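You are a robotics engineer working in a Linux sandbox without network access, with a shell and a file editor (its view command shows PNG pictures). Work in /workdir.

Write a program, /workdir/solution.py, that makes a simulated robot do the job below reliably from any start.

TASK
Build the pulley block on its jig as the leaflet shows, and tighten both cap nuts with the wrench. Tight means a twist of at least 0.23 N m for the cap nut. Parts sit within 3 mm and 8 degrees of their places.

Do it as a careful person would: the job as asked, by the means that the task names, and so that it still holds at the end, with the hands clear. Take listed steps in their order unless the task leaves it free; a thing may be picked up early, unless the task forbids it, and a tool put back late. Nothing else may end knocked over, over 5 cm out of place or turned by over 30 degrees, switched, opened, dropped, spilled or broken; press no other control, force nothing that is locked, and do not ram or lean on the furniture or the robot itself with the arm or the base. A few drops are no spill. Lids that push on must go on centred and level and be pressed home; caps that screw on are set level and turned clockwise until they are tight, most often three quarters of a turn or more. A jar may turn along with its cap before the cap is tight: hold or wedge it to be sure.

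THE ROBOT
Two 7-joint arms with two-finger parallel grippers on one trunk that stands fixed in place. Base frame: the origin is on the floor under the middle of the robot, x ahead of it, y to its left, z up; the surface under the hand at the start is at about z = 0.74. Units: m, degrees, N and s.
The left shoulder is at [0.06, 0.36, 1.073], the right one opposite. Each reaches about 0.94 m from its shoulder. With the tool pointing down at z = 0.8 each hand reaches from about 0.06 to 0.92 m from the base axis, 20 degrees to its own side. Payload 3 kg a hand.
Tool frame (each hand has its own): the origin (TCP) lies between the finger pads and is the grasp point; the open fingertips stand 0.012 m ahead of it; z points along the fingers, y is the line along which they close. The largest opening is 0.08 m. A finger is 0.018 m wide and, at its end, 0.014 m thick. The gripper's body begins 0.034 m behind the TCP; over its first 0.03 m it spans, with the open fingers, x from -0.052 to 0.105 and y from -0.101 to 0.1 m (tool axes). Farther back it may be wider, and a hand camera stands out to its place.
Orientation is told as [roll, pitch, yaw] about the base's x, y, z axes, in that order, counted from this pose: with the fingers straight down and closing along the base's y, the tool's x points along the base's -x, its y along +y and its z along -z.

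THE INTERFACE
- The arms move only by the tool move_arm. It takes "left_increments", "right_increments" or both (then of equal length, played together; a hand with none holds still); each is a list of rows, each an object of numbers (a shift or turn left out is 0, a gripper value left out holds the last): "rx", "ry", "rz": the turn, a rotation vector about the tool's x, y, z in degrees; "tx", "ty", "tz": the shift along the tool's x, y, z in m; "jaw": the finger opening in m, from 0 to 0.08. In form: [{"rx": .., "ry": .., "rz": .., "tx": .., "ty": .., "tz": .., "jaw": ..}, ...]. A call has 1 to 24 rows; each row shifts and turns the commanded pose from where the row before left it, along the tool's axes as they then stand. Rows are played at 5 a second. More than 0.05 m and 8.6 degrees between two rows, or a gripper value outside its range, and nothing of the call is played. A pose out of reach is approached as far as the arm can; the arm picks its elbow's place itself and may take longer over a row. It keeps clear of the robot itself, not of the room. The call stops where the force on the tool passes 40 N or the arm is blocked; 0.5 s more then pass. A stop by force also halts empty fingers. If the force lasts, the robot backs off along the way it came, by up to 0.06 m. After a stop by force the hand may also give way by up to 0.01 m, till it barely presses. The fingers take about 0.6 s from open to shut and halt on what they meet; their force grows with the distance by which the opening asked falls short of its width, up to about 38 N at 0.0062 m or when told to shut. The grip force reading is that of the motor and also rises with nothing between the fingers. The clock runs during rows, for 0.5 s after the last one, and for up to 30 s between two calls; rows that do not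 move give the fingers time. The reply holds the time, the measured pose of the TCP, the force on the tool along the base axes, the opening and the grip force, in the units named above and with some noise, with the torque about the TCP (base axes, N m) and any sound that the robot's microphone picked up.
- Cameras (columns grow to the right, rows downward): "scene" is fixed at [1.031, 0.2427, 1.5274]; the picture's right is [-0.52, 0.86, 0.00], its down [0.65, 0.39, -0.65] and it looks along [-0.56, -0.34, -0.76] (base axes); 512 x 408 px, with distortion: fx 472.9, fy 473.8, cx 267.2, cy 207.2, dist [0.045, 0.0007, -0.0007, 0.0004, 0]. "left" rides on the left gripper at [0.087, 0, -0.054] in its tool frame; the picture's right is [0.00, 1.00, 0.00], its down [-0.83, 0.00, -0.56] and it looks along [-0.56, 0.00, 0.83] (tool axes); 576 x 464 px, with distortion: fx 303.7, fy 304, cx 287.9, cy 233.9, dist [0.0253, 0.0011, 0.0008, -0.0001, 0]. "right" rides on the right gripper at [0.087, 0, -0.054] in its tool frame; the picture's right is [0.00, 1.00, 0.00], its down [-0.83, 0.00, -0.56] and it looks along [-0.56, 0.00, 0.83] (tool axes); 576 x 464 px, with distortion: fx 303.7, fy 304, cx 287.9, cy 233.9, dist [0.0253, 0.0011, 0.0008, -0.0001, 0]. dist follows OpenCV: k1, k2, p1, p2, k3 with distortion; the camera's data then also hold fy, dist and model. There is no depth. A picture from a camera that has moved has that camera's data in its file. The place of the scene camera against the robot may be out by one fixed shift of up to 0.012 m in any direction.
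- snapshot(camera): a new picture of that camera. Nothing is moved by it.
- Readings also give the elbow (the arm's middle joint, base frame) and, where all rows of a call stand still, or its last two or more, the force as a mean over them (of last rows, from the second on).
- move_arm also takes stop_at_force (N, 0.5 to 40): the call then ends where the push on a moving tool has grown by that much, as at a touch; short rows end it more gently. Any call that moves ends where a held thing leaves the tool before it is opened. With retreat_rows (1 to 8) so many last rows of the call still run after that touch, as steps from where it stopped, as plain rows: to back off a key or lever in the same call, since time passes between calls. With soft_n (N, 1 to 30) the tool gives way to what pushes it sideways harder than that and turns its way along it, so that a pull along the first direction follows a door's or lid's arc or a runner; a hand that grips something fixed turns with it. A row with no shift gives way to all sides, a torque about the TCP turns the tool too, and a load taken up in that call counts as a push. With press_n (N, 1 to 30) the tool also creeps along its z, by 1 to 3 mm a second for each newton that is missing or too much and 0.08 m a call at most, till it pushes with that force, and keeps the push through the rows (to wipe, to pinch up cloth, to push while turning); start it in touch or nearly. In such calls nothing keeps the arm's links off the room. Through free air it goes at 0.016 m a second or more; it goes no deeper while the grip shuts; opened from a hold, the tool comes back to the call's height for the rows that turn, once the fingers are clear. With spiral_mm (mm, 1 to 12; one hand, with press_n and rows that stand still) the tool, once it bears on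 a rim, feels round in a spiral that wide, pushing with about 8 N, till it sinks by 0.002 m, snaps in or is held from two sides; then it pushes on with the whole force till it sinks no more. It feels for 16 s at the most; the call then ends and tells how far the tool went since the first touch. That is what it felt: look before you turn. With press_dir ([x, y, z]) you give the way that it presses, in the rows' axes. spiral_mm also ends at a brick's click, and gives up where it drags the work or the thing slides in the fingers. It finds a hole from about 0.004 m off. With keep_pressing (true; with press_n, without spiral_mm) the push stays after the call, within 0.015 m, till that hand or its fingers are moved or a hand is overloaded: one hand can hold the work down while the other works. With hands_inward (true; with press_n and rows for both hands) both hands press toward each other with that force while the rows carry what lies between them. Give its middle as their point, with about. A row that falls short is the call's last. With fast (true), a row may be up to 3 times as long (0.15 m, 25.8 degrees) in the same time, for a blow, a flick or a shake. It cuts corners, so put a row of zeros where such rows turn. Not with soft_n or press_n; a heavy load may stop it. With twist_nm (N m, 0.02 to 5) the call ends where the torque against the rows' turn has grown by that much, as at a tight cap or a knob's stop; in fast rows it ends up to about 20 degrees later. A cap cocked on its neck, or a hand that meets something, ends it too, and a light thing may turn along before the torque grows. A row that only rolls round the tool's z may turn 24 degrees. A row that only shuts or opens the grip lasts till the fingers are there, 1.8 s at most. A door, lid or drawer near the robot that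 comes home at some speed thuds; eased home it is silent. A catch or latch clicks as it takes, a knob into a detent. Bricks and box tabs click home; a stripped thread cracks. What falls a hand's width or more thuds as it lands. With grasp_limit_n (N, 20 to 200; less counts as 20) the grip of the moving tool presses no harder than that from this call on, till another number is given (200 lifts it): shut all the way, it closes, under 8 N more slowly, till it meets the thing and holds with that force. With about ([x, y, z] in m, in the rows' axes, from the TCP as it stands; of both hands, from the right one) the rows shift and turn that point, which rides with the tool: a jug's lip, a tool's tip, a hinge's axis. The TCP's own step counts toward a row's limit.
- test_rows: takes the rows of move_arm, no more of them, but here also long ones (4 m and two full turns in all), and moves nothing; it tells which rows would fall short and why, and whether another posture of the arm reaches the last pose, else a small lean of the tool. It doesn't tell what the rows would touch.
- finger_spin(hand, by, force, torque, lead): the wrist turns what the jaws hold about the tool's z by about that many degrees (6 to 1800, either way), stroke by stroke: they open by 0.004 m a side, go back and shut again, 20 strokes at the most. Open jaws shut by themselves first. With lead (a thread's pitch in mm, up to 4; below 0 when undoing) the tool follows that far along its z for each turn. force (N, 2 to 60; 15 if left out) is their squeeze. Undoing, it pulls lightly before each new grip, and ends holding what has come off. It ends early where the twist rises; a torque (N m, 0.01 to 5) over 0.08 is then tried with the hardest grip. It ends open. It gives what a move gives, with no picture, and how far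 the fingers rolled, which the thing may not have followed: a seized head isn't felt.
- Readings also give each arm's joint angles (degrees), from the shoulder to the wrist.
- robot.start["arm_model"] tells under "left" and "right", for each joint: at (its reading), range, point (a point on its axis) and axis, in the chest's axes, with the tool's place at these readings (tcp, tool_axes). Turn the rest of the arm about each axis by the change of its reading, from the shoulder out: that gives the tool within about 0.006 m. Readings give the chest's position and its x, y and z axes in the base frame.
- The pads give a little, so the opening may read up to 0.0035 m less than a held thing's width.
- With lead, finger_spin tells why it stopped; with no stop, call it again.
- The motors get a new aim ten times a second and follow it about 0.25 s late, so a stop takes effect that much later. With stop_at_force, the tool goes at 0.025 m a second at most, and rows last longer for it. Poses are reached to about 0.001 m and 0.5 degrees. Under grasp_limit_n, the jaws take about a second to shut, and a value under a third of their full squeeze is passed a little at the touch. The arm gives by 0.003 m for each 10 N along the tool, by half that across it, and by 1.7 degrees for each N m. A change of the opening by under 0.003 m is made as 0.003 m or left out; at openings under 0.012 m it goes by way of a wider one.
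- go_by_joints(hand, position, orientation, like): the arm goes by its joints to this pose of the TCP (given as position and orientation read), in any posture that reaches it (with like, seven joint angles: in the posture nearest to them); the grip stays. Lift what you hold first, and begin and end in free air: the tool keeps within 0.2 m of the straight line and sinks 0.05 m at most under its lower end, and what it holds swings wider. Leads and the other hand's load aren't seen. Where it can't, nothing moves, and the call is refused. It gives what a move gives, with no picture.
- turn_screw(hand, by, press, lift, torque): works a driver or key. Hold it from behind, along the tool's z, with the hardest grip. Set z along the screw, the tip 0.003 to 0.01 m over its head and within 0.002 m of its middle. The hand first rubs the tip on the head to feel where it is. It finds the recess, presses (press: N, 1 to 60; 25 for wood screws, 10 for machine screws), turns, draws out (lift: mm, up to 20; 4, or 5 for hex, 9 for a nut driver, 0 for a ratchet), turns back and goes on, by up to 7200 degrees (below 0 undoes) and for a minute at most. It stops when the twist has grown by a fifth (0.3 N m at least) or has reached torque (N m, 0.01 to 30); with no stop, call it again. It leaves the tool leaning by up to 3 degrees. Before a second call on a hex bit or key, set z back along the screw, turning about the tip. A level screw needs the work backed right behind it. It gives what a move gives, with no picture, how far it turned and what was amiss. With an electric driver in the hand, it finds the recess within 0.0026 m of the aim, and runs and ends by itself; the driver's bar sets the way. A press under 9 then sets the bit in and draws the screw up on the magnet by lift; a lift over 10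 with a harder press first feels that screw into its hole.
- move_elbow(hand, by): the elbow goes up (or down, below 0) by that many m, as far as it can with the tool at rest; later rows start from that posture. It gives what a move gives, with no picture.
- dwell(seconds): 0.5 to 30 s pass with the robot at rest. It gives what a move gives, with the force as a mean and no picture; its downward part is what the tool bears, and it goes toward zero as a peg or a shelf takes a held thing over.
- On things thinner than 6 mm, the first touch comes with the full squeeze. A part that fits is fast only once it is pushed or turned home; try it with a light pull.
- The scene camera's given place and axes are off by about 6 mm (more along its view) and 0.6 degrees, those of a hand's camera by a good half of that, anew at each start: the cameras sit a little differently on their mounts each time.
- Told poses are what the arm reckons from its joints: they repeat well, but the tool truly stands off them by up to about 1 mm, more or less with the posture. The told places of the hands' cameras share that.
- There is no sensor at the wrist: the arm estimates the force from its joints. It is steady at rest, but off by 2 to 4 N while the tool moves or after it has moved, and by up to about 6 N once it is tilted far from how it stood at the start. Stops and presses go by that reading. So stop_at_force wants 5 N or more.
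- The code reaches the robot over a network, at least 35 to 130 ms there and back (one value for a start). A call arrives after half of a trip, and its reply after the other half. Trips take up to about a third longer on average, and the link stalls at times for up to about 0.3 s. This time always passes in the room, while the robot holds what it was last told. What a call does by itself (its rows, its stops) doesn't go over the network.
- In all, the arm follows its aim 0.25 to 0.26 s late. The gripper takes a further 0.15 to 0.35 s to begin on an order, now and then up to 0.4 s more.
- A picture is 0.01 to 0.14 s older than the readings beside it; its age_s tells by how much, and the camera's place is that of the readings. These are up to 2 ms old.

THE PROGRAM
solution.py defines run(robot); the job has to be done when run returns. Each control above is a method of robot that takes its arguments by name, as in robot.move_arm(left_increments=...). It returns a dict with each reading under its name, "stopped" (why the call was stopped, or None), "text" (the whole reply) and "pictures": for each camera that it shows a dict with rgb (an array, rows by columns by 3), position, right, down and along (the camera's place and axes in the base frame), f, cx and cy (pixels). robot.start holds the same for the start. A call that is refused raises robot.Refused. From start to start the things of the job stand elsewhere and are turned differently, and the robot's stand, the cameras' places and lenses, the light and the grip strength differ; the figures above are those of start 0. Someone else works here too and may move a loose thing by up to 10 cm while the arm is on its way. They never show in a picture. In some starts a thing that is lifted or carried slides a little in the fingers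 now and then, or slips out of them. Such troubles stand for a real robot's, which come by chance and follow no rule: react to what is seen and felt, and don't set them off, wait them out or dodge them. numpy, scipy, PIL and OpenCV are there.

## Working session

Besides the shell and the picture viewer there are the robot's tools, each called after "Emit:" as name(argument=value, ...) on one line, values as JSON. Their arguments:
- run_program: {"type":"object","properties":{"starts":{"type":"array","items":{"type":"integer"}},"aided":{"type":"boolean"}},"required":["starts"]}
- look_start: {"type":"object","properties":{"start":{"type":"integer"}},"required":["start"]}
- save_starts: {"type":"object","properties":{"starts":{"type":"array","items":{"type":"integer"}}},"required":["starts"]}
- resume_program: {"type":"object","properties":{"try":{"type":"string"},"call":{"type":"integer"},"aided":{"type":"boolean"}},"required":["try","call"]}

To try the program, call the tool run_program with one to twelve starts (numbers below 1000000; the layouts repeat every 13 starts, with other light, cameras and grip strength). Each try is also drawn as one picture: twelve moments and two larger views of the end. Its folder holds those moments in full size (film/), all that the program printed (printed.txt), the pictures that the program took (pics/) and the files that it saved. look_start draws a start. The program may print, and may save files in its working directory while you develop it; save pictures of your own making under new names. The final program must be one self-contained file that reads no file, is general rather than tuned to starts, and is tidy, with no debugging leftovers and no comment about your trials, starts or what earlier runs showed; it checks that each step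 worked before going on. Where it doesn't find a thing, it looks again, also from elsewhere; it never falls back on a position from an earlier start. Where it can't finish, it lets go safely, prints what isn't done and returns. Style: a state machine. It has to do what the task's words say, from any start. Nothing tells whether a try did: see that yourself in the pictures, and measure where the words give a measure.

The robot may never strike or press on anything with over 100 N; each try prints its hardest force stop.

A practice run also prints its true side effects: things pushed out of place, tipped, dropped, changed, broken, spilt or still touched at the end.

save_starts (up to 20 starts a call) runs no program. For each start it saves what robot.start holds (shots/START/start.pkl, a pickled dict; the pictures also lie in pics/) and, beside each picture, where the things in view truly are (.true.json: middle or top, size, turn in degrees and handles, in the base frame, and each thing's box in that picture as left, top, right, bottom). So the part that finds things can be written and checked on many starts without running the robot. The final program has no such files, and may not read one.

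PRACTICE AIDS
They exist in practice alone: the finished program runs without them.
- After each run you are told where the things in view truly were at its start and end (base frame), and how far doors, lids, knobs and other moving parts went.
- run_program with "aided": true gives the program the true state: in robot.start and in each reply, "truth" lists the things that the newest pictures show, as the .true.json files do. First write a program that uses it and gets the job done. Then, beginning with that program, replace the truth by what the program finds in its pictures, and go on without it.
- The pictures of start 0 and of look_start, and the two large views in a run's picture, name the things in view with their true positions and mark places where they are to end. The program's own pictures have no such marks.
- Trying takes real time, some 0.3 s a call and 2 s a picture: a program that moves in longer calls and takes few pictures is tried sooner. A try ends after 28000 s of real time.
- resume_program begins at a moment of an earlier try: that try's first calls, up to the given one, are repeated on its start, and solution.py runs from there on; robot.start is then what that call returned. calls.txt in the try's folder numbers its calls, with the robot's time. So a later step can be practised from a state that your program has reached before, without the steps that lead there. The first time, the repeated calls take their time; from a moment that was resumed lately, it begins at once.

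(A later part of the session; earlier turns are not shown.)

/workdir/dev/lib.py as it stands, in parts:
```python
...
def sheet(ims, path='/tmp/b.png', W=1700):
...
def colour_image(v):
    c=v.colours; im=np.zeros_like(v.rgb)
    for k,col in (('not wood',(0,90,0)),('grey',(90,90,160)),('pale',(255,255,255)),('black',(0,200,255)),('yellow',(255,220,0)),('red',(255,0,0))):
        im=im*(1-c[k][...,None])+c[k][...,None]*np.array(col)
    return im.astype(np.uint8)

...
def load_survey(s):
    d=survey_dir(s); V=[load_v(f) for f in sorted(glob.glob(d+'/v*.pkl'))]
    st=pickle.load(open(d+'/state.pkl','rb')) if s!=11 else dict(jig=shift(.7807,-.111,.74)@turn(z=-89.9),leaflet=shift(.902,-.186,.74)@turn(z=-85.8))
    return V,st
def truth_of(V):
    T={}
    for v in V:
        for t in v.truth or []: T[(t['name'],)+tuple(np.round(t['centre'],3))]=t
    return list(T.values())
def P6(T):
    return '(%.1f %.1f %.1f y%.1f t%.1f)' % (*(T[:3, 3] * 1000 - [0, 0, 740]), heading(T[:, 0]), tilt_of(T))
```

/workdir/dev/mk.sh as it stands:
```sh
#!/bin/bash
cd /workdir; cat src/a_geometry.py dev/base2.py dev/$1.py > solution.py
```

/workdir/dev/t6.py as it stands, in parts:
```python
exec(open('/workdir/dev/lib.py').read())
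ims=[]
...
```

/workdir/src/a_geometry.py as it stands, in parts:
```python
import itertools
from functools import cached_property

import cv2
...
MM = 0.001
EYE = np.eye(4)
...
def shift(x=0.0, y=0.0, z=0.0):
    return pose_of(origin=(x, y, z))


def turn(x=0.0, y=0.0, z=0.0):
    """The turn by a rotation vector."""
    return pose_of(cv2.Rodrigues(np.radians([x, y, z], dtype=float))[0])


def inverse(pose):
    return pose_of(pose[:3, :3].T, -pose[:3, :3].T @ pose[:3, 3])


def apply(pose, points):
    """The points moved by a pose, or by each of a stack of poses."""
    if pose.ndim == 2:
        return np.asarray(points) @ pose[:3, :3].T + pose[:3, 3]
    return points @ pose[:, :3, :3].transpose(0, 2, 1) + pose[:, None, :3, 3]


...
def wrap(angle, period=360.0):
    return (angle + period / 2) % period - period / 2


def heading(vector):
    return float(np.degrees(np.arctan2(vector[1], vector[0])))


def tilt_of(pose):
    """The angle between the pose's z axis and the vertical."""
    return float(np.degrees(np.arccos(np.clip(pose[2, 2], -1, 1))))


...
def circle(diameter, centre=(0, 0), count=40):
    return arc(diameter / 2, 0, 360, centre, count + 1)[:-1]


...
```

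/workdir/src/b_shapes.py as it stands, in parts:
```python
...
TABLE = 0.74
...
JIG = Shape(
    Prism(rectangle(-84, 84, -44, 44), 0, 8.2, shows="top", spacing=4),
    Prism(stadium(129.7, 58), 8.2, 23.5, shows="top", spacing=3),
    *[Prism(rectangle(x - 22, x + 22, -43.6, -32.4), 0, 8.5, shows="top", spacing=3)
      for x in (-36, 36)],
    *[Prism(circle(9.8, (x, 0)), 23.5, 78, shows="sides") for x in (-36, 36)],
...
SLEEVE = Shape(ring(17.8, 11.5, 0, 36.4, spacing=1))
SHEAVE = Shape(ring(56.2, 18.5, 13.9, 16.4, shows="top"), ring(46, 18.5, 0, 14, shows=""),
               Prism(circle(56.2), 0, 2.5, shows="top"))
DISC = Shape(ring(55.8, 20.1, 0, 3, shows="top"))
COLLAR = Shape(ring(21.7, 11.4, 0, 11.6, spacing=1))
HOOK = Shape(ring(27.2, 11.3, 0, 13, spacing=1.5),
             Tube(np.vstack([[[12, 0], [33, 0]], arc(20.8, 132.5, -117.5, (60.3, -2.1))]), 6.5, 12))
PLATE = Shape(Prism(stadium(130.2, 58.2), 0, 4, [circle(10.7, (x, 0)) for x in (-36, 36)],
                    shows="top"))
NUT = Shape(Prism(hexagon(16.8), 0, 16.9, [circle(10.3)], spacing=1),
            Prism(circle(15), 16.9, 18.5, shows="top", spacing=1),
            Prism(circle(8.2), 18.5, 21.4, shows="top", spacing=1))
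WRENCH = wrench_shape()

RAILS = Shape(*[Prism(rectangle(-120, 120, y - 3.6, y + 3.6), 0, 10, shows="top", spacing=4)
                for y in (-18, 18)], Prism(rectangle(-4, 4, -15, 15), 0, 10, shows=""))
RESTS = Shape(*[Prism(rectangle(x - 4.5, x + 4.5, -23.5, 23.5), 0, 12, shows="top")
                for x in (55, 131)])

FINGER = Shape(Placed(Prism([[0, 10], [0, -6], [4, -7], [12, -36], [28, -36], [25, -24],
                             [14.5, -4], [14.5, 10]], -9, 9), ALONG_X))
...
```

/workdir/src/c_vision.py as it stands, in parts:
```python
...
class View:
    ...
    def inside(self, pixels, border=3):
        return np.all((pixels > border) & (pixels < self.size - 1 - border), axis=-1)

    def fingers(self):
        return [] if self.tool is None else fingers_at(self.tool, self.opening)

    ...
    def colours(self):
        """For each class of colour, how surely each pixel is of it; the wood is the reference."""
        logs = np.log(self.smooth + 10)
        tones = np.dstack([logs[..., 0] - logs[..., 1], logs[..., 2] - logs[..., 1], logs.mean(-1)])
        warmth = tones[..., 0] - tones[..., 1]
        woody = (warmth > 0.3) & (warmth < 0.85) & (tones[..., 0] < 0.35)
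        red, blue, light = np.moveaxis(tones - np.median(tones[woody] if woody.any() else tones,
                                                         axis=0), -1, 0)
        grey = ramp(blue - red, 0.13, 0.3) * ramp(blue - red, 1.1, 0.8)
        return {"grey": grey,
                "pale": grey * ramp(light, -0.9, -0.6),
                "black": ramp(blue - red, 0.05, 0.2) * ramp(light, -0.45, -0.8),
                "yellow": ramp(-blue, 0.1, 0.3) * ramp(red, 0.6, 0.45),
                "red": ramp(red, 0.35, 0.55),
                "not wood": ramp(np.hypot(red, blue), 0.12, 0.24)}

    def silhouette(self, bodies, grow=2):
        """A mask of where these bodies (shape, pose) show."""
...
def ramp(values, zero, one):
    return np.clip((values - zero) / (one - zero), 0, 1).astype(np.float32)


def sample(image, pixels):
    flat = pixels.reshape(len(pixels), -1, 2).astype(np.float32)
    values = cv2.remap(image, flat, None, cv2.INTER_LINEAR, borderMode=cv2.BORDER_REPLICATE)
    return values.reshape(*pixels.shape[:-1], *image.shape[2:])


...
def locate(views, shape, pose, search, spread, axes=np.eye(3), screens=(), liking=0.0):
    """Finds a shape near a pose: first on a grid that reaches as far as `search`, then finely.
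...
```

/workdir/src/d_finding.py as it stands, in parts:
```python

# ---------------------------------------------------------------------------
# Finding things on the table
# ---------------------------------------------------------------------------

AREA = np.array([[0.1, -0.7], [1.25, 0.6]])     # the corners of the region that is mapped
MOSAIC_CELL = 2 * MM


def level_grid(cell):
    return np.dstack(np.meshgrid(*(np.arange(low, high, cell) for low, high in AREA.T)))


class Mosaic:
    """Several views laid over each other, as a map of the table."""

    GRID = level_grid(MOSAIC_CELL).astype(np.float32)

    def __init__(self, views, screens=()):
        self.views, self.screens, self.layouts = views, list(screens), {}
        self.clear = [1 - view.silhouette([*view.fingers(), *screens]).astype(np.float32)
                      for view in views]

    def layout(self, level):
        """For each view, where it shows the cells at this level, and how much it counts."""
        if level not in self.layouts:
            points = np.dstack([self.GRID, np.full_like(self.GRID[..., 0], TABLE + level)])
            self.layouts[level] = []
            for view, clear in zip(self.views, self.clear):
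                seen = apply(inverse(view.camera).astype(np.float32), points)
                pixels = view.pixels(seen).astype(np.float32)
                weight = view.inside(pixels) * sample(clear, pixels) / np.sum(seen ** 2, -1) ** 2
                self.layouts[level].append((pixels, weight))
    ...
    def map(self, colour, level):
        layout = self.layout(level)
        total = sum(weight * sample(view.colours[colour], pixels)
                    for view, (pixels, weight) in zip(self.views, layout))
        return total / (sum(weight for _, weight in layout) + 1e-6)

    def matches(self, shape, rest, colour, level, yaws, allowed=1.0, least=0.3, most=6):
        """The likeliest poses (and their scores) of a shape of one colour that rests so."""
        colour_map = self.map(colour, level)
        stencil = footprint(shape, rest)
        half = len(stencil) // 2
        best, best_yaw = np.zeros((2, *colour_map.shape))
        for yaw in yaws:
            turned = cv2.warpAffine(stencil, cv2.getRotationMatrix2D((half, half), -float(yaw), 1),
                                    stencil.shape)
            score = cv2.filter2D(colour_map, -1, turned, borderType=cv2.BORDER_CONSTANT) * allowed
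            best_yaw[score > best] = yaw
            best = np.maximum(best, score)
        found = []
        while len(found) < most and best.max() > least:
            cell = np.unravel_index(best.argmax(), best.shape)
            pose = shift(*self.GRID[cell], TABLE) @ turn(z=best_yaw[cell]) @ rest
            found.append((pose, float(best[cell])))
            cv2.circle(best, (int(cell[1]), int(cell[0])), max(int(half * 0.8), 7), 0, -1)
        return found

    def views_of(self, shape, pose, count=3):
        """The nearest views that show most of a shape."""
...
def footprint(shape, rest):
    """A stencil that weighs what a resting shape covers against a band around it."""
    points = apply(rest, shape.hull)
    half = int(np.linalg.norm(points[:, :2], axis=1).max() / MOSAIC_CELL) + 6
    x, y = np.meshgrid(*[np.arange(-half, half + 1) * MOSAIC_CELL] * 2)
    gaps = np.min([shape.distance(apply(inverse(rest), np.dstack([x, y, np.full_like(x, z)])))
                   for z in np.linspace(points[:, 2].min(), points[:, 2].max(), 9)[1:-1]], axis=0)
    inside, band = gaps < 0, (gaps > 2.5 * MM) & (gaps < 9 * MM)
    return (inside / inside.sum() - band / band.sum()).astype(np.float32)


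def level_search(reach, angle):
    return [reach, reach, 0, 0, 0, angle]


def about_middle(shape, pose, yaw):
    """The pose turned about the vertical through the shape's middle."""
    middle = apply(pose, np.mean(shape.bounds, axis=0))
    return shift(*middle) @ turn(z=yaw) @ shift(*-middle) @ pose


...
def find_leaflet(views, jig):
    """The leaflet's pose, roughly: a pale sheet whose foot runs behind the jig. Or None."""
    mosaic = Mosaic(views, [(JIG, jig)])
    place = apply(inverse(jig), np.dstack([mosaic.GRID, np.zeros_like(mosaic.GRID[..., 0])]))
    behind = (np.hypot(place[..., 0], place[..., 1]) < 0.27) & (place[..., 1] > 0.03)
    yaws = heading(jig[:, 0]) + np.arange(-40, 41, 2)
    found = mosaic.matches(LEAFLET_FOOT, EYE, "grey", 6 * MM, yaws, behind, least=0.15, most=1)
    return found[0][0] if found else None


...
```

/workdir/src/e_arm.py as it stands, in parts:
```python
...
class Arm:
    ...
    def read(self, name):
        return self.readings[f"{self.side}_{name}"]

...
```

View /tmp/b.png

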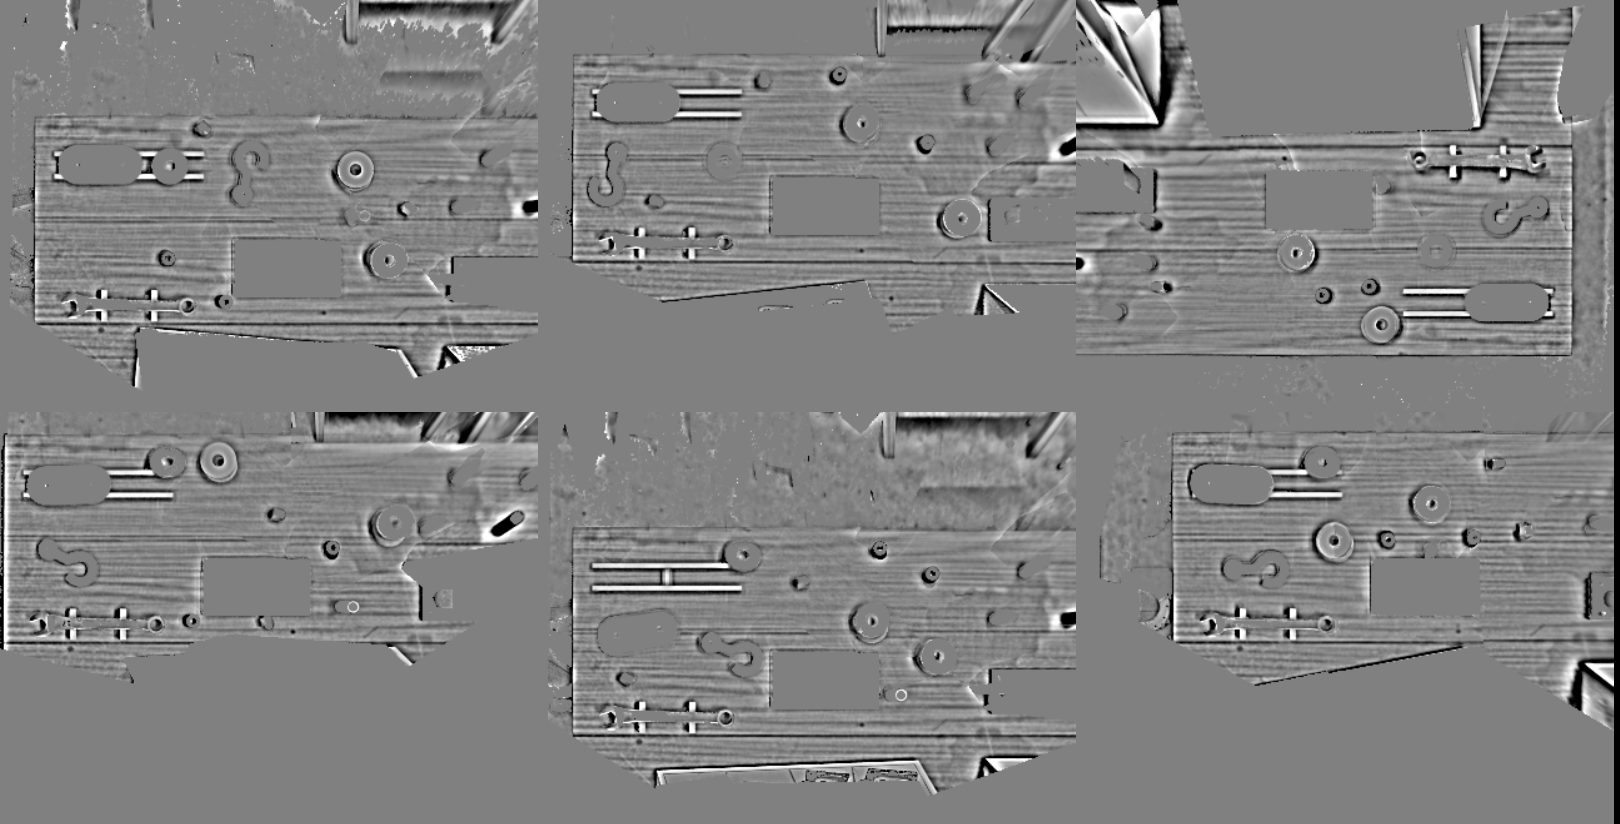

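```bash
cd /workdir; python - <<'EOF'
p='src/c_vision.py'; s=open(p).read()
s=s.replace('''        grey = ramp(blue - red, 0.13, 0.3) * ramp(blue - red, 1.1, 0.8)
        return {"grey": grey,''','''        grey = ramp(blue - red, 0.13, 0.3) * ramp(blue - red, 1.1, 0.8)
        wood = ramp(np.hypot(red, blue), 0.24, 0.12)
        plain = cv2.erode(np.float32(wood > 0.1), np.ones((3, 3)))
        around = [cv2.GaussianBlur(layer, (0, 0), 7) for layer in (light * plain, plain)]
        return {"grey": grey,''')
s=s.replace('''                "not wood": ramp(np.hypot(red, blue), 0.12, 0.24)}''','''                "wood": wood,
                "light wood": plain * ramp(light - around[0] / (around[1] + 1e-3), 0.05, 0.2)}''')
open(p,'w').write(s)
p='dev/lib.py'; s=open(p).read()
s=s.replace("('not wood',(0,90,0))","('wood',(60,40,0))")
open(p,'w').write(s)
EOF
cat > /tmp/t.py <<'EOF'
exec(open('/workdir/dev/lib.py').read())
def in_frame(frame,grid): return np.moveaxis(apply(inverse(frame), np.dstack([grid, np.full_like(grid[..., 0],TABLE)]))[...,:2], -1, 0)
def table_top(mosaic, jig):
    x,y=in_frame(jig,mosaic.GRID); wood=mosaic.map('wood',0); seen=sum(w for _,w in mosaic.layout(0))>0
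    def edge(along, band):
        bins=np.rint(along[band&seen&(along>0)]/(4*MM)).astype(int)
        count=np.bincount(bins); share=np.bincount(bins,wood[band&seen&(along>0)])/np.maximum(count,1)
        bare=np.flatnonzero((count>5)&(share<0.25)&(np.arange(len(count))>30))
        return bare[0]*4*MM if len(bare) else len(count)*4*MM
    front=edge(-y,abs(x)<.3); band=(y>-front)&(y<0.05)
    return front,edge(x,band),edge(-x,band)
for s in range(13):
    V,st=load_survey(s); S=[v for v in V if v.tag=='survey']; T=truth_of(S)
    jig=st['jig']; m=Mosaic(S,[(JIG,jig)])
    f,a,b=table_top(m,jig); x,y=in_frame(jig,m.GRID); ok=(y>-f)&(x<a)&(x>-b)&(y<.2)
    h=heading(jig[:,0]); t0=time.time()
    R=m.matches(RAILS,EYE,'light wood',.010,h+np.arange(-10,11,1),ok,least=.02,most=2)
    Q=m.matches(RESTS,shift(x=-.093),'light wood',.012,h+np.arange(-10,11,2),ok,least=.02,most=2)
    print(s,np.round([f,a,b],3),[(P6(p),round(c,2)) for p,c in R+Q])
EOF
python /tmp/t.py
```

```text
0 [0.252 0.416 0.612] [('(1130.0 -276.0 0.0 y-180.0 t0.0)', 0.31), ('(710.0 -272.0 0.0 y175.0 t0.0)', 0.25), ('(479.0 -190.0 0.0 y-180.0 t0.0)', 0.39), ('(1005.6 -300.1 0.0 y170.0 t0.0)', 0.28)]
1 [0.252 0.416 0.612] [('(386.0 34.0 0.0 y-179.9 t0.0)', 0.33), ('(492.0 34.0 0.0 y-179.9 t0.0)', 0.3), ('(479.0 -189.9 0.0 y-179.9 t0.0)', 0.4), ('(1005.6 -302.0 0.0 y170.1 t0.0)', 0.28)]
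2 [0.252 0.412 0.612] [('(386.0 134.0 0.0 y179.9 t0.0)', 0.39), ('(498.0 134.0 0.0 y179.9 t0.0)', 0.37), ('(477.0 -90.2 0.0 y179.9 t0.0)', 0.37), ('(399.0 -92.2 0.0 y179.9 t0.0)', 0.24)]
3 [0.252 0.416 0.66 ] [('(336.0 184.0 0.0 y179.8 t0.0)', 0.59), ('(442.0 184.0 0.0 y179.8 t0.0)', 0.35), ('(429.0 -42.3 0.0 y179.8 t0.0)', 0.38), ('(323.0 181.7 0.0 y179.8 t0.0)', 0.35)]
4 [0.256 0.464 0.712] [('(890.0 420.0 0.0 y-90.0 t0.0)', 0.4), ('(890.0 312.0 0.0 y-90.0 t0.0)', 0.4), ('(839.9 -271.0 0.0 y-90.0 t0.0)', 0.41), ('(981.2 278.9 0.0 y-92.0 t0.0)', 0.33)]
5 [0.252 0.412 0.612] [('(384.0 36.0 0.0 y-180.0 t0.0)', 0.65), ('(490.0 36.0 0.0 y-180.0 t0.0)', 0.42), ('(477.0 -189.9 0.0 y-180.0 t0.0)', 0.39), ('(399.0 -189.9 0.0 y-180.0 t0.0)', 0.25)]
6 [0.256 0.416 0.66 ] [('(336.0 184.0 0.0 y-180.0 t0.0)', 0.35), ('(444.0 184.0 0.0 y-180.0 t0.0)', 0.33), ('(429.0 -40.0 0.0 y-180.0 t0.0)', 0.41), ('(321.0 38.0 0.0 y-180.0 t0.0)', 0.29)]
7 [0.252 0.416 0.612] [('(384.0 84.0 0.0 y179.9 t0.0)', 0.37), ('(516.0 84.0 0.0 y179.9 t0.0)', 0.35), ('(477.0 -140.2 0.0 y179.9 t0.0)', 0.38), ('(1005.6 -250.3 0.0 y169.9 t0.0)', 0.24)]
8 [0.252 0.412 0.612] [('(384.0 36.0 0.0 y180.0 t0.0)', 0.4), ('(502.0 36.0 0.0 y180.0 t0.0)', 0.37), ('(477.0 -190.1 0.0 y180.0 t0.0)', 0.41), ('(399.0 -190.1 0.0 y180.0 t0.0)', 0.28)]
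9 [0.256 0.416 0.612] [('(386.0 36.0 0.0 y180.0 t0.0)', 0.83), ('(280.0 36.0 0.0 y180.0 t0.0)', 0.44), ('(479.0 -190.0 0.0 y180.0 t0.0)', 0.39), ('(1005.6 -302.2 0.0 y170.0 t0.0)', 0.26)]
10 [0.256 0.416 0.512] [('(1126.0 -90.0 0.0 y-179.9 t0.0)', 0.34), ('(540.0 184.0 0.0 y-179.9 t0.0)', 0.3), ('(579.0 -39.9 0.0 y-179.9 t0.0)', 0.41), ('(1123.0 -159.9 0.0 y-179.9 t0.0)', 0.41)]
11 [0.252 0.468 0.712] [('(876.0 -100.0 0.0 y-85.9 t0.0)', 0.35), ('(888.0 320.0 0.0 y-89.9 t0.0)', 0.32), ('(839.8 -273.0 0.0 y-89.9 t0.0)', 0.37), ('(709.6 148.5 0.0 y-95.9 t0.0)', 0.33)]
12 [0.252 0.412 0.664] [('(336.0 184.0 0.0 y-180.0 t0.0)', 0.48), ('(564.0 -130.0 0.0 y179.0 t0.0)', 0.3), ('(427.0 -39.9 0.0 y-180.0 t0.0)', 0.41), ('(321.0 -13.9 0.0 y-180.0 t0.0)', 0.29)]
```

```bash
cd /workdir; python - <<'EOF'
p='src/b_shapes.py'; s=open(p).read()
a=s.index('RAILS = Shape'); b=s.index('FINGER = Shape')
s=s[:a]+s[b:]
s+='''

# ---------------------------------------------------------------------------
# The kinds of part
# ---------------------------------------------------------------------------

def on_side(radius, length):
    return shift(z=radius * MM) @ turn(y=90) @ shift(z=-length / 2 * MM) @ turn(z=90)


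@dataclass(frozen=True, eq=False)
class Kind:
    name: str
    shape: Shape
    colour: str
    share: float        # the share of its edges that pictures of it show at the least
    width: float        # across the grip
    period: float       # the turn about its z axis that brings it onto itself; 0 if it is round
    rests: tuple = (EYE,)       # the ways in which it comes to rest
    flat: bool = False          # it may also lie on rails, or lean on them


plate = Kind("cheek plate", PLATE, "yellow", 0.45, 58 * MM, 180, flat=True)
wrench = Kind("wrench", WRENCH, "grey", 0.35, 17 * MM, 360, (shift(z=6 * MM),), flat=True)
hook = Kind("hook", HOOK, "red", 0.35, 27 * MM, 360, (EYE, shift(z=13 * MM) @ turn(x=180)))
sheave = Kind("sheave", SHEAVE, "pale", 0.5, 56 * MM, 0)
disc = Kind("disc", DISC, "pale", 0.4, 56 * MM, 0, flat=True)
sleeve = Kind("sleeve", SLEEVE, "yellow", 0.4, 18 * MM, 0, (EYE, on_side(8.9, 36.4)))
collar = Kind("collar", COLLAR, "black", 0.4, 22 * MM, 0, (EYE, on_side(10.9, 11.6)))
nut = Kind("cap nut", NUT, "grey", 0.35, 19 * MM, 60, (on_side(8.4, 21), EYE))
'''
open(p,'w').write(s)
p='src/a_geometry.py'; s=open(p).read()
s=s.replace("import itertools\n","import itertools\nfrom dataclasses import dataclass\n")
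open(p,'w').write(s)
p='src/d_finding.py'; s=open(p).read()
a=s.index('class Mosaic'); b=s.index('    def matches')
s=s[:a]+'''def in_frame(frame, grid):
    """The x and y of a level grid's cells in another frame."""
    x, y = np.moveaxis((grid - frame[:2, 3]) @ frame[:2, :2], -1, 0)
    return x, y


class Mosaic:
    """Several views laid over each other, as a map of the table."""

    GRID = level_grid(MOSAIC_CELL).astype(np.float32)

    def __init__(self, views, screens=()):
        self.views, self.screens, self.layouts = views, [], {}
        self.clear = [np.float32(~view.silhouette(view.fingers())) for view in views]
        self.cover(screens)

    def cover(self, bodies):
        """Leaves out what these bodies hide."""
        self.screens += bodies
        for view, clear in zip(self.views, self.clear):
            clear[view.silhouette(bodies)] = 0

    def layout(self, level):
        """For each view, where it shows the cells at this level, and how much it counts."""
        if level not in self.layouts:
            points = np.dstack([self.GRID, np.full_like(self.GRID[..., 0], TABLE + level)])
            self.layouts[level] = []
            for view in self.views:
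                seen = apply(inverse(view.camera).astype(np.float32), points)
                pixels = view.pixels(seen).astype(np.float32)
                self.layouts[level].append((pixels, view.inside(pixels) / np.sum(seen ** 2, -1) ** 2))
        return self.layouts[level]

    def map(self, colour, level, unseen=0.0):
        total, weights = 1e-3 * unseen, 1e-3
        for view, clear, (pixels, weight) in zip(self.views, self.clear, self.layout(level)):
            weight = weight * sample(clear, pixels)
            total, weights = total + weight * sample(view.colours[colour], pixels), weights + weight
        return total / weights

'''+s[b:]
s=s.replace('''    place = apply(inverse(jig), np.dstack([mosaic.GRID, np.zeros_like(mosaic.GRID[..., 0])]))
    behind = (np.hypot(place[..., 0], place[..., 1]) < 0.27) & (place[..., 1] > 0.03)
''','''    x, y = in_frame(jig, mosaic.GRID)
    behind = (np.hypot(x, y) < 0.27) & (y > 0.03)
''')
s+='''

def find_table(mosaic, jig):
    """A mask of the table top: it ends where the wood ends, in front of the jig and to its sides."""
    x, y = in_frame(jig, mosaic.GRID)
    wood = mosaic.map("wood", 0.0, unseen=-1.0)

    def up_to_edge(along, band):
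        counted = band & (wood > -0.01) & (along > 0)
        bins = np.rint(along[counted] / (4 * MM)).astype(int)
        shares = np.r_[np.bincount(bins, wood[counted]) / (np.bincount(bins) + 1e-6), 0]
        return along < (30 + np.argmax(shares[30:] < 0.25)) * 4 * MM

    front = up_to_edge(-y, abs(x) < 0.3)
    return front & up_to_edge(x, front & (y < 0.05)) & up_to_edge(-x, front & (y < 0.05))


def refine(views, kind, pose, screens, reach, angle):
    """Fits a part that rests near this pose. Returns its pose and the share of its edges found."""
    turns = 0 if kind.period == 0 and tilt_of(pose) < 45 else 1
    spread = [3 * MM, 3 * MM, 0.3 * MM, 0.3, 0.3, 4 * turns]
    if kind.flat:
        spread[2:5] = 3 * MM, 4, 4
    return locate(views, kind.shape, pose, level_search(reach, angle * turns), spread,
                  screens=screens)


def colour_share(views, kind, pose, screens):
    """How much of a part's outline is filled with its colour, in the view that shows it best."""
    shares = [0.0]
    for view in views:
        area = view.silhouette([(kind.shape, pose)], 0) & ~view.silhouette(screens + view.fingers())
        if area.any():
            shares.append(float(view.colours[kind.colour][area].mean()))
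    return max(shares)
'''
open(p,'w').write(s)
EOF
cat > /tmp/t.py <<'EOF'
exec(open('/workdir/dev/lib.py').read())
res=[]
for s in map(int,sys.argv[1:]):
    V,st=load_survey(s); S=[v for v in V if v.tag=='survey']; T=truth_of(S)
    jig=st['jig']; m=Mosaic(S,[(JIG,jig)])
    top=find_table(m,jig); x,y=in_frame(jig,m.GRID); lx,ly=in_frame(st['leaflet'],m.GRID); ok=top&(ly<0)
    print('---',s)
    for kind,level,key in ((plate,8,'plate'),(wrench,15,'wrench'),(hook,8,'hook'),(sheave,15,'sheave'),(disc,8,'disc'),(sleeve,30,'sleeve'),(collar,8,'collar'),(nut,8,'nut')):
        t0=time.time(); rest=kind.rests[0]; o=[]
        yaws={plate:range(0,180,6),wrench:range(0,360,3),hook:range(0,360,8),nut:range(0,180,45)}.get(kind,[0])
        for pose,sc in m.matches(kind.shape,rest,kind.colour,level*MM,yaws,ok,least=0.3,most=3 if kind.width>.025 or kind is wrench else 5):
            views=m.views_of(kind.shape,pose)
            if kind is nut: starts=[about_middle(NUT,pose,a) for a in range(0,360,30)]
            elif kind.flat: starts=[shift(z=z)@pose for z in (0,.005,.010)]
            else: starts=[pose]
            p,sh=max((refine(views,kind,q,m.screens,(12 if kind is sleeve else 5)*MM,12 if kind is nut else 5) for q in starts),key=lambda e:e[1])
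            mid=apply(p,np.mean(kind.shape.bounds,0))
            d,t=min([(np.linalg.norm(mid[:2]-t['centre'][:2]),t) for t in T if key in t['name']]+[(9,None)],key=lambda e:e[0])
            cs=colour_share(views,kind,p,m.screens)
            if d<.008:
                o.append('[%.2f/%.2f/%.2f d%.1f dz%.1f t%.0f%s]'%(sc,sh,cs,d*1e3,(mid[2]-t['centre'][2])*1e3,tilt_of(p),' y%.0f'%wrap(heading(p[:,2])-t['yaw']) if kind is nut else '')); res.append((kind,p))
            else: o.append('%.2f/%.2f/%.2f'%(sc,sh,cs))
        m.cover([(k.shape,p) for k,p in res if k is kind]); res=[]
        print(kind.name,'%.1fs'%(time.time()-t0),' '.join(o))
EOF
python /tmp/t.py 0 1 3 4
```

```text
--- 0
cheek plate 0.7s [0.95/0.90/0.99 d0.3 dz-0.1 t0] 0.31/0.27/0.56
wrench 1.9s [0.78/0.74/0.75 d0.9 dz-3.1 t4] 0.63/0.41/0.75 0.58/0.33/0.73
hook 1.0s [0.80/0.60/0.64 d1.4 dz-0.7 t0] 0.39/0.28/0.36 0.38/0.20/0.39
sheave 0.2s 0.88/0.49/0.84 [0.88/0.73/0.80 d0.8 dz0.2 t0] [0.82/0.83/0.82 d0.8 dz0.1 t0]
disc 0.2s [0.95/0.75/0.93 d0.5 dz0.0 t2] 0.46/0.36/0.87 0.38/0.19/0.94
sleeve 0.5s [0.57/0.75/0.91 d0.5 dz0.2 t0] 0.47/0.40/0.65 0.38/0.29/0.40 0.37/0.34/0.52 0.34/0.33/0.02
collar 0.2s 0.72/0.48/0.59 0.60/0.31/0.51 [0.56/0.72/0.75 d0.5 dz-0.4 t0] 0.49/0.29/0.98 0.48/0.27/0.85
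cap nut 4.4s [0.79/0.58/0.71 d0.6 dz0.5 t90 y-0] 0.79/0.45/0.57 [0.68/0.49/0.76 d0.4 dz0.6 t90 y0] 0.68/0.51/0.31 0.67/0.44/0.35
--- 1
cheek plate 0.8s [0.94/0.89/0.99 d0.1 dz-0.3 t1] 0.31/0.31/0.61
wrench 1.6s [0.87/0.71/0.75 d1.5 dz1.5 t5] 0.68/0.39/0.74 0.51/0.35/0.81
hook 0.9s [0.78/0.61/0.60 d1.8 dz-1.1 t0] 0.39/0.19/0.33 0.38/0.15/0.31
sheave 0.3s [0.88/0.79/0.89 d0.7 dz-0.1 t0] [0.83/0.79/0.81 d0.4 dz0.0 t0] 0.78/0.37/0.85
disc 0.2s [0.93/0.92/0.91 d0.4 dz-0.8 t14] 0.40/0.37/0.85 0.33/0.22/0.88
sleeve 0.6s [0.74/0.75/0.87 d0.8 dz0.2 t0] 0.48/0.41/0.75 [0.42/0.75/0.87 d0.8 dz0.3 t0] 0.36/0.30/0.47 0.33/0.24/0.05
collar 0.2s 0.71/0.42/0.59 0.59/0.29/0.52 [0.52/0.70/0.54 d0.4 dz-0.3 t0] 0.49/0.31/0.98 0.46/0.25/0.85
cap nut 4.1s 0.82/0.41/0.69 [0.74/0.54/0.67 d0.6 dz-0.1 t90 y1] [0.69/0.42/0.64 d0.3 dz0.5 t90 y-1] 0.65/0.45/0.34 0.63/0.53/0.26
--- 3
cheek plate 0.8s [0.89/0.95/0.98 d1.7 dz-0.3 t13] 0.30/0.36/0.36
wrench 1.7s [0.71/0.72/0.68 d1.1 dz-1.1 t3] 0.60/0.39/0.68 0.50/0.39/0.78
hook 0.9s [0.83/0.68/0.59 d1.7 dz-0.6 t0] 0.39/0.21/0.33 0.39/0.23/0.39
sheave 0.2s [0.89/0.85/0.69 d1.5 dz-0.1 t0] [0.85/0.82/0.83 d0.9 dz0.2 t0] 0.80/0.37/0.79
disc 0.2s [0.93/0.83/0.93 d1.5 dz-0.6 t11] 0.42/0.41/0.97 0.38/0.28/0.96
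sleeve 0.6s [0.62/0.77/0.90 d1.4 dz-0.0 t0] 0.40/0.19/0.58 0.38/0.26/0.31 0.37/0.35/0.49 [0.36/0.77/0.89 d1.6 dz-0.0 t0]
collar 0.3s [0.65/0.73/0.56 d1.1 dz-0.3 t0] 0.63/0.31/0.50 [0.63/0.71/0.64 d1.9 dz-0.2 t0] 0.60/0.49/0.60 0.53/0.28/0.29
cap nut 4.1s 0.65/0.43/0.26 [0.62/0.68/0.51 d1.9 dz0.5 t90 y0] 0.61/0.43/0.40 0.59/0.40/0.28 0.57/0.31/0.86
--- 4
cheek plate 0.7s [0.96/0.94/0.99 d0.4 dz-1.0 t1] 0.31/0.28/0.57
wrench 2.1s [0.67/0.62/0.60 d1.0 dz-0.9 t2] [0.54/0.43/0.60 d2.7 dz0.5 t3] 0.52/0.40/0.89
hook 1.0s [0.87/0.62/0.61 d1.0 dz-0.7 t0] 0.40/0.24/0.35 0.39/0.23/0.39
sheave 0.3s [0.86/0.80/0.86 d0.2 dz0.4 t0] [0.84/0.89/0.88 d0.5 dz0.2 t0] 0.71/0.35/0.78
disc 0.3s [0.89/0.81/0.92 d0.7 dz-0.5 t1] 0.32/0.34/0.73 0.32/0.45/0.69
sleeve 0.5s [0.65/0.70/0.90 d0.6 dz0.0 t0] 0.55/0.41/0.74 [0.50/0.61/0.89 d0.7 dz0.1 t0] 0.47/0.39/0.56 0.44/0.38/0.68
collar 0.2s 0.65/0.34/0.47 [0.58/0.79/0.65 d0.2 dz0.0 t0] 0.55/0.28/0.87 0.55/0.43/0.64 0.47/0.37/0.44
cap nut 3.1s 0.76/0.41/0.77 0.68/0.45/0.43 0.65/0.47/0.93 0.62/0.50/0.92 0.61/0.47/0.96
```

```bash
cd /workdir; python - <<'EOF'
p='src/d_finding.py'; s=open(p).read()
a=s.index('    def matches'); b=s.index('        found = []\n        while')
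s=s[:a]+'''    def matches(self, shape, rest, colour, level, yaws, allowed=1.0, least=0.3, most=6, alone=False):
        """The likeliest poses (and their scores) of a shape of one colour that rests so.

        The shape has to stand out from what is around it; if it is alone, that is wood.
        """
        inner = self.map(colour, level)
        maps = inner, 1 - self.map("wood", level, unseen=1.0) if alone else inner
        stencils = footprint(shape, rest)
        half = len(stencils[0]) // 2
        best, best_yaw = np.zeros((2, *inner.shape))
        for yaw in yaws:
            turning = cv2.getRotationMatrix2D((half, half), -float(yaw), 1)
            inside, around = (cv2.filter2D(layer, -1, cv2.warpAffine(stencil, turning, stencil.shape))
                              for layer, stencil in zip(maps, stencils))
            score = (inside - around) * allowed
            best_yaw[score > best] = yaw
            best = np.maximum(best, score)
'''+s[b:]
s=s.replace('''    """A stencil that weighs what a resting shape covers against a band around it."""''','''    """Two stencils: what a resting shape covers, and a band around that."""''')
s=s.replace('''    inside, band = gaps < 0, (gaps > 2.5 * MM) & (gaps < 9 * MM)
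    return (inside / inside.sum() - band / band.sum()).astype(np.float32)''','''    return [np.float32(mask / mask.sum()) for mask in (gaps < 0, (gaps > 3 * MM) & (gaps < 9 * MM))]''')
a=s.index('def refine'); b=s.index('def colour_share')
s=s[:a]+'''def refine(views, kind, pose, screens, reach, angle):
    """Fits a part that rests near this pose. Returns its pose and the share of its edges found."""
    turns = 0 if kind.period == 0 and tilt_of(pose) < 45 else 1
    return locate(views, kind.shape, pose, level_search(reach, angle * turns),
                  [3 * MM, 3 * MM, *kind.play, 4 * turns], turn(z=heading(pose[:, 0]))[:3, :3], screens)


'''+s[b:]
open(p,'w').write(s)
p='src/b_shapes.py'; s=open(p).read()
a=s.index('    flat: bool'); 
s=s[:a]+'''    play: tuple = (0.3 * MM, 0.3, 0.3)      # how far it may be off these: in height, roll and pitch


ON_RAILS = tuple(shift(z=height * MM) for height in (5, 0, 10))
plate = Kind("cheek plate", PLATE, "yellow", 0.45, 58 * MM, 180, ON_RAILS, (3 * MM, 4, 2))
disc = Kind("disc", DISC, "pale", 0.4, 56 * MM, 0, ON_RAILS, (3 * MM, 4, 4))
wrench = Kind("wrench", WRENCH, "grey", 0.35, 17 * MM, 360,
              (shift(z=14.9 * MM) @ turn(y=1.2), shift(z=5.7 * MM)), (0.5 * MM, 0.3, 0.5))
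hook = Kind("hook", HOOK, "red", 0.35, 27 * MM, 360, (EYE, shift(z=13 * MM) @ turn(x=180)))
sheave = Kind("sheave", SHEAVE, "pale", 0.5, 56 * MM, 0)
sleeve = Kind("sleeve", SLEEVE, "yellow", 0.4, 18 * MM, 0, (EYE, on_side(8.9, 36.4)))
collar = Kind("collar", COLLAR, "black", 0.4, 22 * MM, 0, (EYE, on_side(10.9, 11.6)))
nut = Kind("cap nut", NUT, "grey", 0.35, 19 * MM, 60, (on_side(8.4, 21), EYE))
'''
open(p,'w').write(s)
EOF
python - <<'EOF'
s=open('/tmp/t.py').read()
s=s.replace("ok,least=0.3,most=3 if kind.width>.025 or kind is wrench else 5)","ok,least=0.15,most=3 if kind.width>.025 or kind is wrench else 4,alone=True)")
s=s.replace("elif kind.flat: starts=[shift(z=z)@pose for z in (0,.005,.010)]","elif kind in (plate,disc,wrench): starts=[pose@inverse(rest)@r for r in kind.rests]")
s=s.replace("print(kind.name,'%.1fs'%(time.time()-t0),' '.join(o))","print(kind.name[:6],' '.join(o))")
s=s.replace("o.append('[%.2f/%.2f/%.2f d%.1f dz%.1f t%.0f%s]'%(sc,sh,cs,d*1e3,(mid[2]-t['centre'][2])*1e3,tilt_of(p),","o.append('[%d/%d/%d d%.0f %.0f%s]'%(sc*100,sh*100,cs*100,d*1e3,(mid[2]-t['centre'][2])*1e3,")
s=s.replace("o.append('%.2f/%.2f/%.2f'%(sc,sh,cs))","o.append('%d/%d/%d'%(sc*100,sh*100,cs*100))")
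open('/tmp/t.py','w').write(s)
EOF
(python /tmp/t.py 0 1 2 3 4 5 > /tmp/o1 & python /tmp/t.py 6 7 8 9 10 12 > /tmp/o2; wait); cat /tmp/o1 /tmp/o2 | grep -v '^---' | sort -s -k1,1
```

```text
cap nu [80/57/70 d1 1 y0] 79/45/56 [68/48/75 d0 1 y0] 67/43/35
cap nu 83/40/69 [74/53/67 d1 -0 y1] [69/41/64 d0 1 y-1] 64/45/34
cap nu [81/41/84 d1 0 y4] [72/39/65 d0 0 y0] 65/42/52 60/25/95
cap nu 65/42/25 [62/67/51 d2 0 y0] 59/23/82 57/54/83
cap nu 65/52/67 64/49/90 63/52/85 62/54/84
cap nu 82/43/70 69/53/67 [68/61/65 d1 0 y-0] 66/25/93
cap nu [69/60/73 d1 0 y0] 63/51/86 62/37/26 [59/61/51 d2 0 y0]
cap nu 74/50/64 [67/47/61 d0 0 y0] [64/35/58 d3 0 y-164] 62/27/89
cap nu [72/54/75 d1 0 y3] [69/55/70 d1 1 y1] 66/45/34 64/33/85
cap nu 67/44/34 62/34/88 [62/61/54 d1 0 y-1] 62/34/91
cap nu [71/57/63 d1 0 y1] [61/60/53 d1 0 y-0] 57/55/61 52/18/79
cap nu [74/49/62 d4 1 y-180] 69/41/91 68/26/95 67/37/32
cheek  [94/89/99 d0 -0] 24/30/28 22/26/35
cheek  [94/89/99 d0 -0] 29/30/60 23/35/28
cheek  [95/89/98 d0 -1] 27/29/59 24/31/30
cheek  [91/94/98 d2 -0] 28/35/33 24/25/48
cheek  [97/94/99 d0 -1] 28/32/47 22/33/47
cheek  [94/92/98 d0 -1] 30/30/55 25/32/30
cheek  [92/91/99 d1 0] 30/40/34 29/30/60
cheek  [93/88/99 d0 -1] 27/28/61 24/33/28
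cheek  [95/89/99 d1 -0] 28/31/60 24/33/28
cheek  [92/91/98 d1 -1] 25/36/29 24/26/45
cheek  [91/84/99 d0 -0] 24/27/58 24/25/25
cheek  [93/78/97 d1 -2] 28/37/34 21/25/35
collar [58/71/74 d0 -0] 58/47/59 44/34/31 36/9/94
collar 60/6/95 [56/70/54 d0 -0] 56/42/58 34/36/22
collar [56/70/59 d1 -0] 48/41/50 [40/69/48 d0 -0] 35/41/50
collar [66/72/56 d1 -0] [63/70/64 d2 -0] 53/49/60 48/9/88
collar [60/79/65 d0 0] [45/72/62 d1 -0] 40/21/35 36/25/29
collar 58/47/59 [41/82/48 d1 -0] 35/37/88 31/27/30
collar 55/50/70 [52/73/58 d0 -0] 45/14/57 [33/74/39 d1 -0]
collar [72/68/71 d0 -0] 56/45/68 39/29/27 39/15/82
collar 56/48/55 [47/70/68 d1 -0] [39/75/51 d1 -0] 32/34/97
collar [76/74/59 d0 -0] 58/50/63 [55/81/48 d0 -1] 38/11/96
collar [69/65/69 d1 -0] 54/15/83 54/46/65 [49/79/37 d1 -0]
collar [57/76/55 d1 -0] [56/85/41 d1 -0] 53/50/70 33/9/65
disc [92/74/92 d0 0] 48/18/94 40/35/87
disc [93/92/91 d0 -1] 36/38/75 33/14/70
disc [90/87/94 d1 -0] 48/30/94 39/21/88
disc [93/83/92 d2 -1] 45/40/95 35/29/96
disc [91/81/91 d1 -1] 29/14/63 27/41/91
disc [92/79/90 d1 0] 48/18/88 39/26/80
disc [84/73/85 d1 -0] 41/40/90 31/32/89
disc [90/76/89 d1 -1] 29/40/88 26/35/86
disc [92/76/89 d2 -0] 43/17/89 33/20/98
disc [84/74/85 d0 -0] 52/19/91 42/18/97
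disc [87/72/89 d1 -0] 23/14/57 23/13/66
disc [92/77/94 d1 -0] 43/13/70 39/23/73
hook [77/60/63 d1 -1] 35/27/36 34/21/39
hook [74/61/59 d2 -1] 36/19/33 34/17/31
hook [85/61/57 d1 -1] 36/21/30 20/26/22
hook [81/67/58 d2 -1] 35/26/39 35/15/28
hook [84/61/61 d1 -1] 37/23/34 36/22/38
hook [85/59/58 d2 -1] 36/19/27 36/15/31
hook [85/66/63 d1 -1] 38/23/36 36/25/38
hook [74/61/58 d2 -1] 36/24/34 34/21/34
hook [74/64/55 d1 -1] 34/21/36 33/20/37
hook [79/67/59 d1 -1] 35/28/44 35/19/35
hook [83/60/62 d1 -1] 33/23/36 33/21/37
hook [79/66/62 d1 -1] 37/29/37 35/26/37
sheave [89/73/80 d1 0] 85/49/83 [84/83/82 d1 0]
sheave [89/79/88 d1 -0] [84/79/81 d0 0] 78/37/85
sheave [90/76/82 d1 0] [88/78/91 d1 0] 68/35/77
sheave [91/85/69 d2 -0] [86/82/83 d1 0] 79/36/79
sheave [88/79/86 d0 0] [86/89/88 d0 0] 72/35/77
sheave [87/83/81 d1 0] [82/82/77 d2 0] 67/33/77
sheave [88/86/74 d1 0] [83/86/85 d1 0] 73/38/68
sheave [87/83/76 d1 0] [84/88/83 d0 0] 76/28/76
sheave [87/79/83 d2 0] 72/23/75 [71/85/72 d1 0]
sheave [87/85/77 d1 -1] [87/82/83 d1 0] 74/35/68
sheave [88/81/85 d0 -0] [85/79/88 d0 0] 80/36/83
sheave [88/83/81 d1 0] [87/83/87 d1 0] 86/57/85
sleeve [58/75/91 d0 0] 49/40/65 38/28/39 31/29/50
sleeve [58/74/87 d1 0] 50/41/74 [41/74/86 d1 0] 36/29/46
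sleeve [50/67/81 d0 0] [42/66/81 d0 0] [33/41/76 d5 -0] 33/28/51
sleeve [53/77/89 d2 -0] 40/19/57 39/26/30 38/34/48
sleeve [64/69/89 d1 0] 56/40/73 [49/61/89 d1 0] 44/33/61
sleeve [63/68/87 d1 0] 51/41/64 38/30/34 37/33/52
sleeve [60/72/74 d1 0] 45/28/31 44/28/23 33/28/32
sleeve [63/77/88 d1 0] 48/36/53 47/35/53 41/42/66
sleeve [51/67/91 d1 0] 50/44/70 [43/69/85 d1 0] 39/30/33
sleeve [59/67/77 d1 0] 47/42/63 38/33/48 30/40/54
sleeve [57/70/88 d0 0] 38/49/75 36/33/32 [36/67/88 d0 0]
sleeve [72/67/89 d0 0] 44/30/30 39/28/24 31/28/31
wrench [80/72/74 d1 -1] [65/38/74 d5 -8] 59/32/72
wrench [88/67/76 d1 -1] 70/37/72 53/30/82
wrench [88/68/79 d1 -1] [70/31/76 d1 -1] 56/33/82
wrench [71/71/68 d1 -1] 61/41/68 53/37/79
wrench [67/61/60 d1 -1] [55/39/58 d0 -1] 52/0/0
wrench [79/70/71 d2 -1] [65/37/69 d5 -8] 56/38/79
wrench [75/71/71 d0 -1] 62/40/70 49/34/94
wrench [82/69/74 d1 -1] 68/37/70 50/29/79
wrench [84/69/74 d2 -1] [68/34/72 d4 -8] 51/15/46
wrench [78/75/72 d1 -1] [64/39/69 d5 -8] 51/24/73
wrench [80/68/72 d1 -1] [66/34/70 d4 -8] 50/33/76
wrench [82/72/75 d1 -1] 69/30/82 67/39/74
```

```bash
cd /workdir; cat > /tmp/t2.py <<'EOF'
exec(open('/workdir/dev/lib.py').read())
ims=[]
for s in (0,1,4,9):
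    V,st=load_survey(s); S=[v for v in V if v.tag=='survey']; T=truth_of(S)
    jig=st['jig']; m=Mosaic(S,[(JIG,jig)])
    top=find_table(m,jig); lx,ly=in_frame(st['leaflet'],m.GRID); ok=top&(ly<0)
    im=np.dstack([m.map('black',.008),m.map('grey',.008),1-m.map('wood',.008,unseen=1.0)])*255*(0.5+0.5*ok[...,None]); im=cv2.resize(im.astype(np.uint8),None,fx=2,fy=2,interpolation=0)
    for t in T:
        if 'nut' in t['name'] or 'collar' in t['name']: cv2.circle(im,tuple(((np.array(t['centre'][:2])-AREA[0])/.001).astype(int).tolist()),20,(255,255,0),1)
    im=im[::-1]
    ims.append(im[430:960,100:940] if s!=4 else np.rot90(im[260:1100,380:910]))
sheet(ims,W=1700)
EOF
python /tmp/t2.py
```

```text
(no output)
```

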